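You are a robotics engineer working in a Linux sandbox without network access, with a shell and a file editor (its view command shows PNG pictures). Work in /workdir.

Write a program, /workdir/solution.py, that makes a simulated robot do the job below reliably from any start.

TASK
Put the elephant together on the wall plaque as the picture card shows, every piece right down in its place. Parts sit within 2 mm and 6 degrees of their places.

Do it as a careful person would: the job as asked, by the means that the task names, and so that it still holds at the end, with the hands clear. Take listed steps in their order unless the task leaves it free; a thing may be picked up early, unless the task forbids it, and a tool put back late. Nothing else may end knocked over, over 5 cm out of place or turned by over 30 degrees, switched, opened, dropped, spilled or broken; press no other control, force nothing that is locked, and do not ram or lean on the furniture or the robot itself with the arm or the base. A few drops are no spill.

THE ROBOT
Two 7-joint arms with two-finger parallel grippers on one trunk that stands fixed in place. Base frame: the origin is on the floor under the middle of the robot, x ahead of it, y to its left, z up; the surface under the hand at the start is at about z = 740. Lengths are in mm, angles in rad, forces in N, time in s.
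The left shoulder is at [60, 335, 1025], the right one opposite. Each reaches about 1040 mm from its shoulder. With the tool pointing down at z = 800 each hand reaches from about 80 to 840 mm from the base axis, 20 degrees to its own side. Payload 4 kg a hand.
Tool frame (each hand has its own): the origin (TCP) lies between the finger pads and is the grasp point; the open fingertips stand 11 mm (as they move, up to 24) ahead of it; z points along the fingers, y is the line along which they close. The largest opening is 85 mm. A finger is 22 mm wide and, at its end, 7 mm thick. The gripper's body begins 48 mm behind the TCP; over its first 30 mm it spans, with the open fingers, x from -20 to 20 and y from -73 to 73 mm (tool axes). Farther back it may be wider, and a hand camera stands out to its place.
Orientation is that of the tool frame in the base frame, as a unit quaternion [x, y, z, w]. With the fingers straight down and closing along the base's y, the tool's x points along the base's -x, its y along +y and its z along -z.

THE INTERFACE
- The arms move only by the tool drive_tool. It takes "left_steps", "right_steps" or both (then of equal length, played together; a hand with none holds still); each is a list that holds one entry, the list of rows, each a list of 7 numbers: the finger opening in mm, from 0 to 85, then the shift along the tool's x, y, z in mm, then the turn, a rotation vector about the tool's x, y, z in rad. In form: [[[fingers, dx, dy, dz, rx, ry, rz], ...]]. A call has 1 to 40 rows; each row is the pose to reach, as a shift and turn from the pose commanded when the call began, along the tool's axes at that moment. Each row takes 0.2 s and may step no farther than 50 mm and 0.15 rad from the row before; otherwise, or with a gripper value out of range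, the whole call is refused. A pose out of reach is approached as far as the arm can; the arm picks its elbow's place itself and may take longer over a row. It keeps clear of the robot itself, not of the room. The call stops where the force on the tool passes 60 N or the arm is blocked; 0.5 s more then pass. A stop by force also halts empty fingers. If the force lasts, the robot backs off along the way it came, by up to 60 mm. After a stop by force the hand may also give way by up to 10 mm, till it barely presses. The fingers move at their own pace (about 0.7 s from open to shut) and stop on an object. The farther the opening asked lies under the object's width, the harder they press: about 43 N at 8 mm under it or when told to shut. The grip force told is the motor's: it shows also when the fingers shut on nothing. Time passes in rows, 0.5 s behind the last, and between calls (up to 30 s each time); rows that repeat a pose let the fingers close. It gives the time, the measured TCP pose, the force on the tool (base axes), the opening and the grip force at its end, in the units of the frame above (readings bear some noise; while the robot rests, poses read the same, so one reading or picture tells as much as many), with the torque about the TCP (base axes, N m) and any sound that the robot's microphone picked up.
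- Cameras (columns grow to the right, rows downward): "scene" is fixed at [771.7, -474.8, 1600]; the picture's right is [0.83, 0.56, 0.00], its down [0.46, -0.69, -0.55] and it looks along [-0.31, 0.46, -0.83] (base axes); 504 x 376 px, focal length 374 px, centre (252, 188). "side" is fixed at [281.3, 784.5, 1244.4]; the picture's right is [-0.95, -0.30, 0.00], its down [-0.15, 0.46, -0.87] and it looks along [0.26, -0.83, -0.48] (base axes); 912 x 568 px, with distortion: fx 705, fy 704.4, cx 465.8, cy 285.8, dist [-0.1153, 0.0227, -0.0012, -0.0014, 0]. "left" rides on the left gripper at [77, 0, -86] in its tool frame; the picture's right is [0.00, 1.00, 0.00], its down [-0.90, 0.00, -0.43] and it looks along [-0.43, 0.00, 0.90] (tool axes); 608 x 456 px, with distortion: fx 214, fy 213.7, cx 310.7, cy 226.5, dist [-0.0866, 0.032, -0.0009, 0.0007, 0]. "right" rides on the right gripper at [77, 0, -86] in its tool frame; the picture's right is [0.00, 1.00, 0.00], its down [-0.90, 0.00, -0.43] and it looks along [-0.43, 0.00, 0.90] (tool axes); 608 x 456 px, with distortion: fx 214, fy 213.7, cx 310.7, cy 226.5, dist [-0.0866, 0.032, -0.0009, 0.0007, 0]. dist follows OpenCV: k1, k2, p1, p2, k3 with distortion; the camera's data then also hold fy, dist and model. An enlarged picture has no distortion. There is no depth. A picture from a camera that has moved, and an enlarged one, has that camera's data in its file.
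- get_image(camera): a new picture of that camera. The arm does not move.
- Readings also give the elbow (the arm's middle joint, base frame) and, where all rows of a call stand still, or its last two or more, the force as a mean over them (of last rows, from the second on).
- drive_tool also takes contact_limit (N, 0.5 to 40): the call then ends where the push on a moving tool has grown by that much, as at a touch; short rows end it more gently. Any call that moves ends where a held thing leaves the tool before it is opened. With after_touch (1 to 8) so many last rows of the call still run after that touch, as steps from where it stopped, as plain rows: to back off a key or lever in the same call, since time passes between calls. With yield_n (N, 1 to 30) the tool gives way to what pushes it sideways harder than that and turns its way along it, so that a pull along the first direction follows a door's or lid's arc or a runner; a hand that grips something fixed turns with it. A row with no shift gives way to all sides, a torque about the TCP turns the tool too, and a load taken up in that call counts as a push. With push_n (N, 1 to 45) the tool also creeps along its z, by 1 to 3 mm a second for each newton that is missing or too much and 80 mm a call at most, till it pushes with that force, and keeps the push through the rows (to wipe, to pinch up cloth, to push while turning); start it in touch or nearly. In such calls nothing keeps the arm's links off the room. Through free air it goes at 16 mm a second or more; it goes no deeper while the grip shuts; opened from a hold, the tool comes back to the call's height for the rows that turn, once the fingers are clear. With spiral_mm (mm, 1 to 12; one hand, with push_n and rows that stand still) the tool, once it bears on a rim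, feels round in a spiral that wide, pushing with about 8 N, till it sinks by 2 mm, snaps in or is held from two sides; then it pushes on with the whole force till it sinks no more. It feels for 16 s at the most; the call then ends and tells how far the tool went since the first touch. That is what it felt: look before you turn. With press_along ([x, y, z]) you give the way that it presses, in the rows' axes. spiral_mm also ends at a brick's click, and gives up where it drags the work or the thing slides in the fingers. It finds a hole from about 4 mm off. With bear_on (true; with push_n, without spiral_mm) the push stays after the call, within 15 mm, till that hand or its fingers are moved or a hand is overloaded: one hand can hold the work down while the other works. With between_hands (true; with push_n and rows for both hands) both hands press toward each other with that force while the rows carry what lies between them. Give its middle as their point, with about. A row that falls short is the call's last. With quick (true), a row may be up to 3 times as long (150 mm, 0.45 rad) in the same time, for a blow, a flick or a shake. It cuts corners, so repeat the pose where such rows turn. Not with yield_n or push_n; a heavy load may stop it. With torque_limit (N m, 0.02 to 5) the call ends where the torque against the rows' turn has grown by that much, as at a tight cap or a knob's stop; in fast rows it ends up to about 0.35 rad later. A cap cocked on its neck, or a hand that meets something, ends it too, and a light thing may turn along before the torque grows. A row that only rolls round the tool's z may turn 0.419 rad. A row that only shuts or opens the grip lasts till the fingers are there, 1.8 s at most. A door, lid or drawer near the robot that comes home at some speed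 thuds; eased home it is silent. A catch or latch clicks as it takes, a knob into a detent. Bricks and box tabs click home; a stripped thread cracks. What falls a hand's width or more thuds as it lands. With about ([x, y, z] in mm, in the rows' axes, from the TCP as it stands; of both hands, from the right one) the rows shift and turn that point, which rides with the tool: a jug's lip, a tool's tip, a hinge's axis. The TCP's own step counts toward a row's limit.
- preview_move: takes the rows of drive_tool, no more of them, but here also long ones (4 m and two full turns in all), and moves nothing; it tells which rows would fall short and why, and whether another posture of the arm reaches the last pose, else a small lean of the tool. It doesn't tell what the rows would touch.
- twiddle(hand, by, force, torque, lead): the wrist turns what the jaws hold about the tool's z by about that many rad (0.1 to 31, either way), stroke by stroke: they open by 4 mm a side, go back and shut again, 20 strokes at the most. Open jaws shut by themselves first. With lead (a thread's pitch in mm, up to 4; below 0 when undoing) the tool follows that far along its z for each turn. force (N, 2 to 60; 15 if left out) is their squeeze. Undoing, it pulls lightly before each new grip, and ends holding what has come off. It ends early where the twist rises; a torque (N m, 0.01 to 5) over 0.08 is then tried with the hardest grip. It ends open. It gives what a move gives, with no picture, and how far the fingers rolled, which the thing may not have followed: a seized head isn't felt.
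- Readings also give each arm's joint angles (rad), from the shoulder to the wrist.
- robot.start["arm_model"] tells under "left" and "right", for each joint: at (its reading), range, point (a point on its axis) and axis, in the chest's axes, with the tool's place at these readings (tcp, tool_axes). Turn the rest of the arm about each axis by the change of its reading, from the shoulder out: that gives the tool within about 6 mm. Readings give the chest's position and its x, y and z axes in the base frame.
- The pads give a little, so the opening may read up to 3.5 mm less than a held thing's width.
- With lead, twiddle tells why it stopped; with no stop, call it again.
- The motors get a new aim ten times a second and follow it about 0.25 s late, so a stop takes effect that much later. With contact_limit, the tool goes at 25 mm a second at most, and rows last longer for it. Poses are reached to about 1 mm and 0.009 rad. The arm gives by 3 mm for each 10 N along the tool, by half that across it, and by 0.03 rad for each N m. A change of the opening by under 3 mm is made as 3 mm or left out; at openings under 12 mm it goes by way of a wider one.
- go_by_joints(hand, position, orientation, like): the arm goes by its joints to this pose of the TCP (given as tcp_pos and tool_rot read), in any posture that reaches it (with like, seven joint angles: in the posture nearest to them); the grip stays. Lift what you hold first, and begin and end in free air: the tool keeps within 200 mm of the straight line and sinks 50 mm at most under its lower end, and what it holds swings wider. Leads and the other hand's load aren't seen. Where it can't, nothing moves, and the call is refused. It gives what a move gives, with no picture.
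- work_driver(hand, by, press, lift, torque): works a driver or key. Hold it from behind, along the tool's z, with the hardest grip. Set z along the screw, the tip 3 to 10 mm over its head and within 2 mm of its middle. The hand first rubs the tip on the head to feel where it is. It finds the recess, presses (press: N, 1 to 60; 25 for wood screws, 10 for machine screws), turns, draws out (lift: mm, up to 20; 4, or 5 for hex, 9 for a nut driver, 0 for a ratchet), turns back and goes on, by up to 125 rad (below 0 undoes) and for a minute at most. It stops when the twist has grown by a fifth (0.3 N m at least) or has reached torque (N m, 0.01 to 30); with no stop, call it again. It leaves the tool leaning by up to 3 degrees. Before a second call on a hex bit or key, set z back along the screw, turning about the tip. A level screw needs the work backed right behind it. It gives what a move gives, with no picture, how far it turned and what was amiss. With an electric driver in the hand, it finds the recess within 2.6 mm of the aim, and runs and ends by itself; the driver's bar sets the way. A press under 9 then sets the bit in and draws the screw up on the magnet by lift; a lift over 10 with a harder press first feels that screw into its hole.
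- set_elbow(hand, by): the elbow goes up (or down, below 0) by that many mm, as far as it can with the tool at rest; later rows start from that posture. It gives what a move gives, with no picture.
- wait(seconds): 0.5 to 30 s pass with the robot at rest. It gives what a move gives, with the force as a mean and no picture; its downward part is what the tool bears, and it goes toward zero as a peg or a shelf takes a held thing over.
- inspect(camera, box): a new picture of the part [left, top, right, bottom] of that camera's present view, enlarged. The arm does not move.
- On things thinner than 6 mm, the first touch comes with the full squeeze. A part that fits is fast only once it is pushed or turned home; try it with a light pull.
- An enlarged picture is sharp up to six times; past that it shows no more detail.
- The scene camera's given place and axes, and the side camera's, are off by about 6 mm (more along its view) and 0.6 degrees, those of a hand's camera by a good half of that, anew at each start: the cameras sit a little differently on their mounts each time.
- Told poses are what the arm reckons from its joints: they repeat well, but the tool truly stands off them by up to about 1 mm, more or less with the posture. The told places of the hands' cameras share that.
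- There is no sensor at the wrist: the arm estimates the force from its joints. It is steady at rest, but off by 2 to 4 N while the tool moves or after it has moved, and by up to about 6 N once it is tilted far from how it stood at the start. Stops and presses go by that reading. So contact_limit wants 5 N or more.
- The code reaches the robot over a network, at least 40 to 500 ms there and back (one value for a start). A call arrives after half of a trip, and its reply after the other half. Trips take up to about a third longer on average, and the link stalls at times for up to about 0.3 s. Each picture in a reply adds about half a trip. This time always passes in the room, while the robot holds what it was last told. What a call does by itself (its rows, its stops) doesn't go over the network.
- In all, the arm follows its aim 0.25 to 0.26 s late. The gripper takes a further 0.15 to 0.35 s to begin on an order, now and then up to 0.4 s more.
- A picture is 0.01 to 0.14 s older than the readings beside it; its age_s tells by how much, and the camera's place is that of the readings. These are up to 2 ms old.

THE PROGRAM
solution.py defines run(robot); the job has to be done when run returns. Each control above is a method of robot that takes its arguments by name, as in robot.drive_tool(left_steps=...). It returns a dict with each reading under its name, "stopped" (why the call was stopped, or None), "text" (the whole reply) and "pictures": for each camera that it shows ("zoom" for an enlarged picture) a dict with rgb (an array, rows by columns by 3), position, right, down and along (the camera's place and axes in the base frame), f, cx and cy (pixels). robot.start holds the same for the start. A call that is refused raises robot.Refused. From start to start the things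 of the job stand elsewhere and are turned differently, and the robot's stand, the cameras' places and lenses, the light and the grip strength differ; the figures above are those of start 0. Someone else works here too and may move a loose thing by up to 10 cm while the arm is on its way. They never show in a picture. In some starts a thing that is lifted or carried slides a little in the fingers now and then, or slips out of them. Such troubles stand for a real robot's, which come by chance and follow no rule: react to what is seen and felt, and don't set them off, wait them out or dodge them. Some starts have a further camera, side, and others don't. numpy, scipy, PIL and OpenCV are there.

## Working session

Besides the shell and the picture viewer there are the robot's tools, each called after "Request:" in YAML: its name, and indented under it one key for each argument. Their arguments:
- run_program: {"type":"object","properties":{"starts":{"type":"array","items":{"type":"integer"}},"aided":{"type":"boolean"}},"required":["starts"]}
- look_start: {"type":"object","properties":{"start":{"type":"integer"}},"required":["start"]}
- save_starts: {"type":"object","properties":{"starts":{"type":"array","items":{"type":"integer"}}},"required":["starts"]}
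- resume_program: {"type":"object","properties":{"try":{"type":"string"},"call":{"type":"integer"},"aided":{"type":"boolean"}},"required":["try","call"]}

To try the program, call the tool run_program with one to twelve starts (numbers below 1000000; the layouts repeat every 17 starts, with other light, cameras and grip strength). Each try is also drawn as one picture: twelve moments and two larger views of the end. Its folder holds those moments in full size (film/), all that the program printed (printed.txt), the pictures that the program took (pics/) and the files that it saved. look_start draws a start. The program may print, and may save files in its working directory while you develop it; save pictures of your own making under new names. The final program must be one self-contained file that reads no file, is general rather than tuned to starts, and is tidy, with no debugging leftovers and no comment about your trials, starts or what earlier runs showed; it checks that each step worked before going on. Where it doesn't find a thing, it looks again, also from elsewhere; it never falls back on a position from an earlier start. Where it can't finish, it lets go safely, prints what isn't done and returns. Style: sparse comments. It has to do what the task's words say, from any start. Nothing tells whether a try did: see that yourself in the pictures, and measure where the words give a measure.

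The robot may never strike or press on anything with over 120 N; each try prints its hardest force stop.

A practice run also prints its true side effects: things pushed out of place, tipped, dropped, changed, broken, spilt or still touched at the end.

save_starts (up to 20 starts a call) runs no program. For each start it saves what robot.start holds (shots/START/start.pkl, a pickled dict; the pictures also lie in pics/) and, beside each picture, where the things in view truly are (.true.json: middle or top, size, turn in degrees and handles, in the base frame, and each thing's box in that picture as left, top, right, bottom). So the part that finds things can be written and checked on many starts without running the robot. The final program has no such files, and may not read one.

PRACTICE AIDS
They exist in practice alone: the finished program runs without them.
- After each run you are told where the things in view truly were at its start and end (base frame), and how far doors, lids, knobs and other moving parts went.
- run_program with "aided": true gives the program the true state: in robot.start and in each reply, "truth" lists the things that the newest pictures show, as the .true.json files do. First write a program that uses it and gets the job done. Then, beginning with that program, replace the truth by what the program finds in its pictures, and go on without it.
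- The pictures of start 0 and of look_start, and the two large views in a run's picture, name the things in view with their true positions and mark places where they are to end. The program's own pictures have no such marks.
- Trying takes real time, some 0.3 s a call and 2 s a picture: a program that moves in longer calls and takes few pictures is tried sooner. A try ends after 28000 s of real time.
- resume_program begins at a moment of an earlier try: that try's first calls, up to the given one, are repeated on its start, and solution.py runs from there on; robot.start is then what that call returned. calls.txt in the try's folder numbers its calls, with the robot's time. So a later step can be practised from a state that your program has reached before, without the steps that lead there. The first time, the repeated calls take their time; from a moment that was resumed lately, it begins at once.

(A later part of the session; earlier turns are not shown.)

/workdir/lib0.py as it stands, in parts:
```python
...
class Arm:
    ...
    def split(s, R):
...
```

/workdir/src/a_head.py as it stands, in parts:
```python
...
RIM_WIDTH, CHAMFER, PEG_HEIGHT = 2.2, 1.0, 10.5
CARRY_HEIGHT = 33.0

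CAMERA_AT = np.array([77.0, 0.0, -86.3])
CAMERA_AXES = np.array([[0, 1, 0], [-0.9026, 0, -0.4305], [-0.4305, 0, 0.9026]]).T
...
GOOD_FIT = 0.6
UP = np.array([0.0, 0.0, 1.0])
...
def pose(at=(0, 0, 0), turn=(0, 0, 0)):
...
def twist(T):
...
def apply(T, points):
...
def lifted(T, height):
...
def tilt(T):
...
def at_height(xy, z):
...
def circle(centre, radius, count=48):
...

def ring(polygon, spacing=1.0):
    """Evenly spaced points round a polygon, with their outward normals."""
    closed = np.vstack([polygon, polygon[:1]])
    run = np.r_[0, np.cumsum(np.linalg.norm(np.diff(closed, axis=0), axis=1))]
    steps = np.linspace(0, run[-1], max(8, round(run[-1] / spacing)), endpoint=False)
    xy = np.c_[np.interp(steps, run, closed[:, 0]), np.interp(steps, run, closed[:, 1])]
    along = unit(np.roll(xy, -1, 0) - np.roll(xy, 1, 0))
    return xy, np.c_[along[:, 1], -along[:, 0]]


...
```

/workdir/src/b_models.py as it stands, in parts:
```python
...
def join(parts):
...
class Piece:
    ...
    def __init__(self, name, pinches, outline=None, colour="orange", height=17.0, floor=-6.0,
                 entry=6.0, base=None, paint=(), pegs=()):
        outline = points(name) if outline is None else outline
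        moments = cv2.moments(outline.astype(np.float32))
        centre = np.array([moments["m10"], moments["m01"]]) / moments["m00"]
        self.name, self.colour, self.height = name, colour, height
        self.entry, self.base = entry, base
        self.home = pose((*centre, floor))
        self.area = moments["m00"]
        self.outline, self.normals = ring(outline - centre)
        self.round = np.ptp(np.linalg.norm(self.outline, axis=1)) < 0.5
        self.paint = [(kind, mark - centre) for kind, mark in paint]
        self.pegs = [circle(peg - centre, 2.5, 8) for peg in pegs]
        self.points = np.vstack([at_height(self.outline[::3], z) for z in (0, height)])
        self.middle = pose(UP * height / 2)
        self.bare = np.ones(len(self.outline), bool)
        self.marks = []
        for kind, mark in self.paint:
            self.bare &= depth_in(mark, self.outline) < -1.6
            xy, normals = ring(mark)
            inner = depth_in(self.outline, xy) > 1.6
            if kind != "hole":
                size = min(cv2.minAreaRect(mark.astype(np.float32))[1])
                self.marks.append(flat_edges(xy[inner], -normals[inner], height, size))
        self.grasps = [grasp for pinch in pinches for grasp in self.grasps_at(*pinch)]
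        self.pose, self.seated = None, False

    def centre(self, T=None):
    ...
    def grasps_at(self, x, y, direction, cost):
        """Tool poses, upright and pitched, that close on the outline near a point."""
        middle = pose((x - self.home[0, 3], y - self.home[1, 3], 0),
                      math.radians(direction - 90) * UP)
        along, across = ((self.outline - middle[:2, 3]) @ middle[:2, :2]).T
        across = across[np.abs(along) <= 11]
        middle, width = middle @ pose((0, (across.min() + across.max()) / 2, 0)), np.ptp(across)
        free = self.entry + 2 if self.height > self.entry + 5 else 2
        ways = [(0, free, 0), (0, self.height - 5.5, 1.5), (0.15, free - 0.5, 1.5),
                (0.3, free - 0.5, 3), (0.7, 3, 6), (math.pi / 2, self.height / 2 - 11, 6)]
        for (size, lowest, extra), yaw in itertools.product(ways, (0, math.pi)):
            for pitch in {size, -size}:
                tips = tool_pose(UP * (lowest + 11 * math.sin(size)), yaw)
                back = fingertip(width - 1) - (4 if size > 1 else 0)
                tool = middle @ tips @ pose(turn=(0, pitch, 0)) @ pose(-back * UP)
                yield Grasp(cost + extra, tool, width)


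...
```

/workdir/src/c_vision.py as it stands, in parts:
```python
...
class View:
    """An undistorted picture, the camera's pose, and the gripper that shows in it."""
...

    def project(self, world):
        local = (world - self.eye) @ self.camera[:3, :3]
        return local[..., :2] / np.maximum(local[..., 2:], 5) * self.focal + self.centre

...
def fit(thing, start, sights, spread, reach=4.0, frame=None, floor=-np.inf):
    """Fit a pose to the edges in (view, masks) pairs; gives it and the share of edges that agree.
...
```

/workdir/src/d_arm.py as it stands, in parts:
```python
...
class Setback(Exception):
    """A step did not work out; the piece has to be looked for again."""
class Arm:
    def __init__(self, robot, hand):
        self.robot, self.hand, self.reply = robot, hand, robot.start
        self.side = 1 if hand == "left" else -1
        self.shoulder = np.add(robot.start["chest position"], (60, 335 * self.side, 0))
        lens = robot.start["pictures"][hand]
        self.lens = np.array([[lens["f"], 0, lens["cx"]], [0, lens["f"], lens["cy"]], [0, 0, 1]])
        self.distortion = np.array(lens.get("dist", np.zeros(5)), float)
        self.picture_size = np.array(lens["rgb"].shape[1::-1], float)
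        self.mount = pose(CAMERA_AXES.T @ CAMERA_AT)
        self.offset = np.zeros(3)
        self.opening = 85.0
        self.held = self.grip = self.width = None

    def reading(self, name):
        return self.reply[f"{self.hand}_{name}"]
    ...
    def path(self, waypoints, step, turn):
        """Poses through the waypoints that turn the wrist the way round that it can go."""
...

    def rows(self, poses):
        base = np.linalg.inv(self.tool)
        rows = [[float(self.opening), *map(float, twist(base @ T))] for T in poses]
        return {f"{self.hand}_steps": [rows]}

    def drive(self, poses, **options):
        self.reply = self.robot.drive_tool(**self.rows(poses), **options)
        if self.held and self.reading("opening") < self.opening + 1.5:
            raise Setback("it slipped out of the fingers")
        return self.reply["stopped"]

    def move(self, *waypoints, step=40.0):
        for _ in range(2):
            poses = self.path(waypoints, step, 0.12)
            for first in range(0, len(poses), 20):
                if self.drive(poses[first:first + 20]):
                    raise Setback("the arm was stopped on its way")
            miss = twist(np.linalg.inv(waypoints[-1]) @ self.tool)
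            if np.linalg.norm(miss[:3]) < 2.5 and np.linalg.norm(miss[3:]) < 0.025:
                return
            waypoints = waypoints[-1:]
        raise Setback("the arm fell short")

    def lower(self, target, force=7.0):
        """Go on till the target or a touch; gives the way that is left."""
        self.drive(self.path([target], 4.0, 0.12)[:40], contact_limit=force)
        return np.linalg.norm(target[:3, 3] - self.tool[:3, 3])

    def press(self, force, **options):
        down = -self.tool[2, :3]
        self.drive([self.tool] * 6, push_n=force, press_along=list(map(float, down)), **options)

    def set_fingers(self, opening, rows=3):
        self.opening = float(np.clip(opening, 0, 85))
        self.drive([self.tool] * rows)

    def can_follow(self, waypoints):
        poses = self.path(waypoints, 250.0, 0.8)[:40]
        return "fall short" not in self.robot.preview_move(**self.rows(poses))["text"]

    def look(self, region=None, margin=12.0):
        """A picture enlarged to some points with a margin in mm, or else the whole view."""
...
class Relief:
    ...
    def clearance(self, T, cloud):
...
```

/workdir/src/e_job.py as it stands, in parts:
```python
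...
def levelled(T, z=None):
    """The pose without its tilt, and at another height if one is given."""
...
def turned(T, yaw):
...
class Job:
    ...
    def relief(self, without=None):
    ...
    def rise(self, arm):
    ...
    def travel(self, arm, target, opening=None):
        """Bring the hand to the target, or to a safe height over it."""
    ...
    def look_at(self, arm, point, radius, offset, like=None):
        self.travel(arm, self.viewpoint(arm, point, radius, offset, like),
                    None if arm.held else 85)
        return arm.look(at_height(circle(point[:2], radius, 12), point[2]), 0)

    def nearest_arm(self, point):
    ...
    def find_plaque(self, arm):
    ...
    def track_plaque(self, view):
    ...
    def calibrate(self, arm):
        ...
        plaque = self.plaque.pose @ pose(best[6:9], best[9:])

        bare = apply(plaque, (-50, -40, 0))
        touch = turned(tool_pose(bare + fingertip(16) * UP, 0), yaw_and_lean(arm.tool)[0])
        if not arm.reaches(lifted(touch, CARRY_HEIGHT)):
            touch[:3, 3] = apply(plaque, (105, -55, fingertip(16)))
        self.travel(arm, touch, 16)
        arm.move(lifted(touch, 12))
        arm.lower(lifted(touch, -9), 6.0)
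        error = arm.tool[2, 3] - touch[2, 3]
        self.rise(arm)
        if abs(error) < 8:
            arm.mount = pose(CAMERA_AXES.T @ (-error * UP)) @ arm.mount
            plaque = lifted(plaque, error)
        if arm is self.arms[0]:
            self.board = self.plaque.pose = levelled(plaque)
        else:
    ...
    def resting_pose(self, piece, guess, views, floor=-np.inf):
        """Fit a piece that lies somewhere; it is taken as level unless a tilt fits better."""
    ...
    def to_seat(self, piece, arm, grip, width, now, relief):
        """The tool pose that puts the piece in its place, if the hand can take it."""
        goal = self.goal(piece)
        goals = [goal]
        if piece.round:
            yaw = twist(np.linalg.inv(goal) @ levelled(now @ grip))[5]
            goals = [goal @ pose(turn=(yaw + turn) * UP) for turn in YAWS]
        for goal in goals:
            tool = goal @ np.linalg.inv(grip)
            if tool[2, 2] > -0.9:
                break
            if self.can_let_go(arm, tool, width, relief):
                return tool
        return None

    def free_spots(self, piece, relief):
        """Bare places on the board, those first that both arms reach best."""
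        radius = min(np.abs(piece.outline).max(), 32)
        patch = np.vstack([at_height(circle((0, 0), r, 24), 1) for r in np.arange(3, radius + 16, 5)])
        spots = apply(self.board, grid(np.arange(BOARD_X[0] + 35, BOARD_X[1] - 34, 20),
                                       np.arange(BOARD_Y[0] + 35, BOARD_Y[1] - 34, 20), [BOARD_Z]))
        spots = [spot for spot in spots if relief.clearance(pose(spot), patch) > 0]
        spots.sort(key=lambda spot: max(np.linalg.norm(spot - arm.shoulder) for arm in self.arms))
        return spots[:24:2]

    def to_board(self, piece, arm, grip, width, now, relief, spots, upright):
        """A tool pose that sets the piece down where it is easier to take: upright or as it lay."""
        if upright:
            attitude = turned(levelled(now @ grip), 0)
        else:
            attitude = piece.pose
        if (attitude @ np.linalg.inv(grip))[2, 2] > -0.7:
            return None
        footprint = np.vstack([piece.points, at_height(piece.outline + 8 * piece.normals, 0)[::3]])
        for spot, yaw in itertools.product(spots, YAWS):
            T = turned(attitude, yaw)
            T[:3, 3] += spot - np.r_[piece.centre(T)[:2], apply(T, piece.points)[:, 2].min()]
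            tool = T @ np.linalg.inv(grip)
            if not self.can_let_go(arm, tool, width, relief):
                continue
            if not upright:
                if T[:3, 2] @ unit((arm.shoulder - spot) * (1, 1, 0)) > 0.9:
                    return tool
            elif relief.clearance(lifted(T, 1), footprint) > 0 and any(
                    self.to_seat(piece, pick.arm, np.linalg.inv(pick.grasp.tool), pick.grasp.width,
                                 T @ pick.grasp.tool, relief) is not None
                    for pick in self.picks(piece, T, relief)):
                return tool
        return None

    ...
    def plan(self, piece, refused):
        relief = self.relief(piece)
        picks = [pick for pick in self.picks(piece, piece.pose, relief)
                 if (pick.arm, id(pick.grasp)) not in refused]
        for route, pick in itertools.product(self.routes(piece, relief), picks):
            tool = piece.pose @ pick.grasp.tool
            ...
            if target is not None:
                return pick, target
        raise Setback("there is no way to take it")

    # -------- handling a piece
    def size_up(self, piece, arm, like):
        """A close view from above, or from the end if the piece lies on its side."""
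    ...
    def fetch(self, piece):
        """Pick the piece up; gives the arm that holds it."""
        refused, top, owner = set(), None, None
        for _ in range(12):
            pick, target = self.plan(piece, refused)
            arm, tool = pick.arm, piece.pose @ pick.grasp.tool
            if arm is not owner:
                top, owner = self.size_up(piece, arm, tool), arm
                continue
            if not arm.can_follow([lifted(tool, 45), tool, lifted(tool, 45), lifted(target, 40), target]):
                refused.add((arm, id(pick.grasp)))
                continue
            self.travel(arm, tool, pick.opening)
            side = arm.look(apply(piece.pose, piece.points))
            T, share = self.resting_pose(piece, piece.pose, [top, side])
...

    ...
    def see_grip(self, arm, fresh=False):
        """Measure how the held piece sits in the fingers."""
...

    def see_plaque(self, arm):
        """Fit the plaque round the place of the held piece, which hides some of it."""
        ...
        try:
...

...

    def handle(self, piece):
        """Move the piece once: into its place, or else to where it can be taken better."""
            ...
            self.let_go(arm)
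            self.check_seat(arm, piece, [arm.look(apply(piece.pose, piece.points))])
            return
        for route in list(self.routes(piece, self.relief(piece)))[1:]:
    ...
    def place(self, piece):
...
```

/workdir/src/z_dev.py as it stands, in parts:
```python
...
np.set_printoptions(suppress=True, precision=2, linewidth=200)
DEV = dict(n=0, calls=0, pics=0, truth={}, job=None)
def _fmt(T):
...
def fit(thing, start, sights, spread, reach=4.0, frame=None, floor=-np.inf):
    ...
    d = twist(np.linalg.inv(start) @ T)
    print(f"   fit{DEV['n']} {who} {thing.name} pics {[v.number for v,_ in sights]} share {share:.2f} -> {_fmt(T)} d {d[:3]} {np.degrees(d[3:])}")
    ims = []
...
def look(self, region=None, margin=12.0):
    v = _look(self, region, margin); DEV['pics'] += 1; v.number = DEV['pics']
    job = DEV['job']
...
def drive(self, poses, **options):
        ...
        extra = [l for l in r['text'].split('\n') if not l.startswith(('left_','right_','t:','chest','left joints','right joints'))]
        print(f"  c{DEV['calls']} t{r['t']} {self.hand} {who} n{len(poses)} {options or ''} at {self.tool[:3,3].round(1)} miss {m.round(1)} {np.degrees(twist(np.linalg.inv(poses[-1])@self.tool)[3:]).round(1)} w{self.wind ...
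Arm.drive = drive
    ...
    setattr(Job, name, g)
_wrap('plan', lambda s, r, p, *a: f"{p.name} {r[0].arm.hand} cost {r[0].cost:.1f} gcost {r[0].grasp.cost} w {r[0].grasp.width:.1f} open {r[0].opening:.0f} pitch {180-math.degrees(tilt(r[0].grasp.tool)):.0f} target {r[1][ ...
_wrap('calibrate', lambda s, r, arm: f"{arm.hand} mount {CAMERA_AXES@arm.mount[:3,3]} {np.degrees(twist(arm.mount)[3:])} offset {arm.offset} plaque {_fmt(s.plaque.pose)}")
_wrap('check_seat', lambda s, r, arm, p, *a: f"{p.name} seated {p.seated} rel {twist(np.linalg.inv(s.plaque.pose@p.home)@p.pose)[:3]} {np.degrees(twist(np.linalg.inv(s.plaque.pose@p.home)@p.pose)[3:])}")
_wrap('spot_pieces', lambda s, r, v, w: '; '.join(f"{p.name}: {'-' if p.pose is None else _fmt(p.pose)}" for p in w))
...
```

```bash
cd /workdir && python3 - <<'E'
def sub(f,a,b):
    s=open(f).read(); assert s.count(a)==1,(f,a,s.count(a)); open(f,'w').write(s.replace(a,b))
def between(f,a,b,new):
    s=open(f).read(); i=s.index(a); j=s.index(b,i); open(f,'w').write(s[:i]+new+s[j:])
f='src/d_arm.py'
sub(f,'''        self.held = self.grip = self.width = None
''','''        self.held = self.grip = self.width = None
        self.aim = self.tool
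''')
between(f,'    def rows(self','    def set_fingers','''    def rows(self, poses):
        base = np.linalg.inv(self.aim)
        rows = [[float(self.opening), *map(float, twist(base @ T))] for T in poses]
        return {f"{self.hand}_steps": [rows]}

    def drive(self, poses, **options):
        """Run through the poses; True if the last one is reached."""
        self.reply = self.robot.drive_tool(**self.rows(poses), **options)
        miss = twist(np.linalg.inv(poses[-1]) @ self.tool)
        reached = np.linalg.norm(miss[:3]) < 2.5 and np.linalg.norm(miss[3:]) < 0.025
        free = reached and not self.reply["stopped"]
        self.aim = poses[-1] @ pose(0.3 * miss[:3], 0.3 * miss[3:]) if free else self.tool
        if self.held and self.reading("opening") < self.opening + 1.5:
            raise Setback("it slipped out of the fingers")
        return reached

    def move(self, *waypoints, step=40.0):
        for _ in range(3):
            poses = self.path(waypoints, step, 0.12) + [waypoints[-1]] * SETTLING_ROWS
            for first in range(0, len(poses), 24):
                reached = self.drive(poses[first:first + 24])
                if self.reply["stopped"]:
                    raise Setback("the arm was stopped on its way")
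            if reached:
                return
            waypoints = waypoints[-1:]
        raise Setback("the arm fell short")

    def lower(self, *waypoints, force=7.0):
        """Go on till the end or a touch; gives the way that is left."""
        self.drive(self.path(waypoints, 3.5, 0.12)[:40], contact_limit=force)
        return np.linalg.norm(waypoints[-1][:3, 3] - self.tool[:3, 3])

    def press(self, force):
        """Push straight down, circling a little so that nothing jams."""
        sway = [pose((x, y, 0)) @ self.tool for x, y in circle((0, 0), 0.8, 8)]
        self.drive([self.tool] * 2 + sway + [self.tool] * 2, push_n=force,
                   press_along=list(map(float, -self.tool[2, :3])))

''')
sub(f,'self.drive([self.tool] * rows)','self.drive([self.aim] * rows)')
sub('src/a_head.py','CARRY_HEIGHT = 33.0\n','CARRY_HEIGHT = 33.0\nSETTLING_ROWS = 3\n')
f='src/b_models.py'
sub(f,"        self.entry, self.base = entry, base\n","        self.entry, self.base = entry, base\n        self.sunk = entry if height > entry else 0.0\n")
sub(f,"free = self.entry + 2 if self.height > self.entry + 5 else 2","free = self.sunk + 2")
f='src/e_job.py'
sub(f,"arm.lower(lifted(touch, -9), 6.0)","arm.lower(lifted(touch, -9), force=6.0)")
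sub(f,'''        refused, top, owner = set(), None, None
        for _ in range(12):
            pick, target = self.plan(piece, refused)
            arm, tool = pick.arm, piece.pose @ pick.grasp.tool
''','''        refused, top, owner = set(), None, None
        for _ in range(12):
            pick, target = self.plan(piece, refused)
            if pick is None and owner is None:
                owner = self.nearest_arm(piece.centre())
                top = self.size_up(piece, owner, None)
                continue
            if pick is None:
                break
            arm, tool = pick.arm, piece.pose @ pick.grasp.tool
''')
sub(f,'''                return pick, target
        raise Setback("there is no way to take it")
''','''                return pick, target
        return None, None
''')
between(f,'    def see_plaque(','    def handle(','''    def see_plaque(self, arm, radius):
        """Fit the plaque round the place of the held piece, which hides some of it."""
        piece, lay = arm.held, arm.held.pose
        piece.pose = arm.tool @ arm.grip
        try:
            return self.track_plaque(arm.look(patch(piece.centre(self.goal(piece)), radius), 0))
        finally:
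            piece.pose = lay

    def let_go(self, arm):
        piece, arm.held = arm.held, None
        piece.pose = arm.tool @ arm.grip
        arm.set_fingers(arm.width + 6)
        self.rise(arm)

    def insert(self, arm):
        """Lower the held piece into its place; False if the hand cannot do that with this grip."""
        piece, close = arm.held, False
        for _ in range(6):
            target = self.to_seat(piece, arm, arm.grip, arm.width, arm.tool, self.relief(piece))
            if target is None:
                break
            if close:
                arm.move(lifted(target, piece.entry + 4), step=20.0)
            else:
                self.travel(arm, target)
            if not self.see_plaque(arm, 70 if close else 120):
                self.find_plaque(arm)
                close = False
                continue
            self.see_grip(arm)
            was, close = target, True
            target = self.to_seat(piece, arm, arm.grip, arm.width, was, self.relief(piece))
            if target is None or np.linalg.norm(arm.tool[:3, 3] - target[:3, 3]) > piece.entry + 7:
                continue
            arm.lower(lifted(target, piece.entry + 2), lifted(target, -3))
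            if arm.tool[2, 3] - target[2, 3] > 0.8:
                arm.press(15)
            if arm.tool[2, 3] - target[2, 3] < 2.0:
                return True
            arm.move(lifted(arm.tool, piece.entry + 4))
        return False

    def anchored(self, view):
        """A view in the plaque's frame, which keeps the arm's errors out of a measurement."""
        if not self.track_plaque(view):
            raise Setback("the plaque is not where it was")
        return view, np.linalg.inv(self.plaque.pose)

    def check_seat(self, piece, anchored_views):
        """Note whether a placed piece is seen right down in its place."""
        views = [view.moved(self.plaque.pose @ anchor) for view, anchor in anchored_views]
        goal = self.goal(piece)
        if piece.round:
            goal = pose(goal[:3, 3], levelled(piece.pose)[:3, :3])
        floor = goal[2, 3] + piece.sunk + 1.5 if piece.sunk else -np.inf
        T, share = self.resting_pose(piece, goal, views, floor)
        x, y, z, _, _, yaw = twist(np.linalg.inv(goal) @ T)
        piece.seated = (share > GOOD_FIT - 0.1 and math.hypot(x, y) < 1.9 and z < 1.8
                        and tilt(T) < 0.05 and (piece.round or abs(yaw) < 0.08))
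        piece.pose = levelled(T, goal[2, 3]) if piece.seated else T

''')
sub(f,'''            self.check_seat(arm, piece, [arm.look(apply(piece.pose, piece.points))])
''','''            aslant = self.anchored(arm.look(patch(piece.centre(), 70), 0))
            above = self.anchored(self.look_at(arm, piece.centre(), 85, 165 * UP))
            self.check_seat(piece, [aslant, above])
''')
sub(f,"return arm.look(at_height(circle(point[:2], radius, 12), point[2]), 0)","return arm.look(patch(point, radius), 0)")
sub(f,"        patch = np.vstack([at_height(circle((0, 0), r, 24), 1) for r in np.arange(3, radius + 16, 5)])","        disc = np.vstack([patch(UP, r) for r in np.arange(3, radius + 16, 5)])")
sub(f,"relief.clearance(pose(spot), patch)","relief.clearance(pose(spot), disc)")
sub(f,"turned(levelled(now @ grip), 0)","levelled(now @ grip)")
sub('src/a_head.py','def ring(','''def patch(point, radius):
    return at_height(circle(point[:2], radius, 24), point[2])


def ring(''')
sub('src/c_vision.py','    def project(self','''    def moved(self, T):
        return View(self.rgb, self.focal, self.centre, T @ self.camera, T @ self.tool, self.opening)

    def project(self''')
f='src/z_dev.py'
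sub(f,"[v.number for v,_ in sights]","[NUM.get(id(v.rgb)) for v,_ in sights]")
sub(f,"v.number = DEV['pics']","v.number = NUM[id(v.rgb)] = DEV['pics']")
sub(f,"DEV = dict(","NUM = {}\nDEV = dict(")
sub(f,'''lambda s, r, p, *a: f"{p.name} {r[0].arm.hand}''','''lambda s, r, p, *a: f"{p.name} none" if r[0] is None else f"{p.name} {r[0].arm.hand}''')
sub(f,"lambda s, r, arm, p, *a: f\"{p.name} seated","lambda s, r, p, *a: f\"{p.name} seated")
sub(f,"{options or ''}","{list(options.values())[:1] or ''}")
sub(f,"*[e[:260] for e in extra]","*[e[:70] for e in extra]")
E
./mk.sh dev
cat > summ.py <<'E'
import sys,re,glob,numpy as np
for d in sys.argv[1:]:
    L=open(d+'/printed.txt').read().split('\n'); print('==',d)
    out=[]; dz=''; low=[]
    for l in L:
        m=re.match(r'  c(\d+) t\S+ (\w+) (\w+)<insert .* miss \[(.*?)\]',l)
        if m and m.group(3) in('lower','press'):
            v=np.array(m.group(4).split(),float); dz+=f" {m.group(3)[0]}{v[2]-(3 if m.group(3)=='lower' else 0):.1f}"; hand=m.group(2)[0]
        m=re.match(r'   fit(\d+) (\w+) (.*?) pics .* share (\S+)',l)
        if m: last=m.group(4); lastn=m.group(1)
        m=re.match(r' check_seat (.*?) seated (\w+) rel \[(.*?)\] \[(.*?)\]',l)
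        if m:
            v=np.array(m.group(3).split(),float); r=np.array(m.group(4).split(),float)
            out.append(f"{m.group(1)[:6]}({hand}{dz}|{last}|{np.hypot(*v[:2]):.1f},{r[2]:.1f}){'' if m.group(2)=='True' else ' NO fit'+lastn}"); dz=''
        if l and not l.startswith(' '): out.append(f'\n  [{lastn}] '+l+'\n')
    print(' '.join(out))
E
```

```text
(no output)
```

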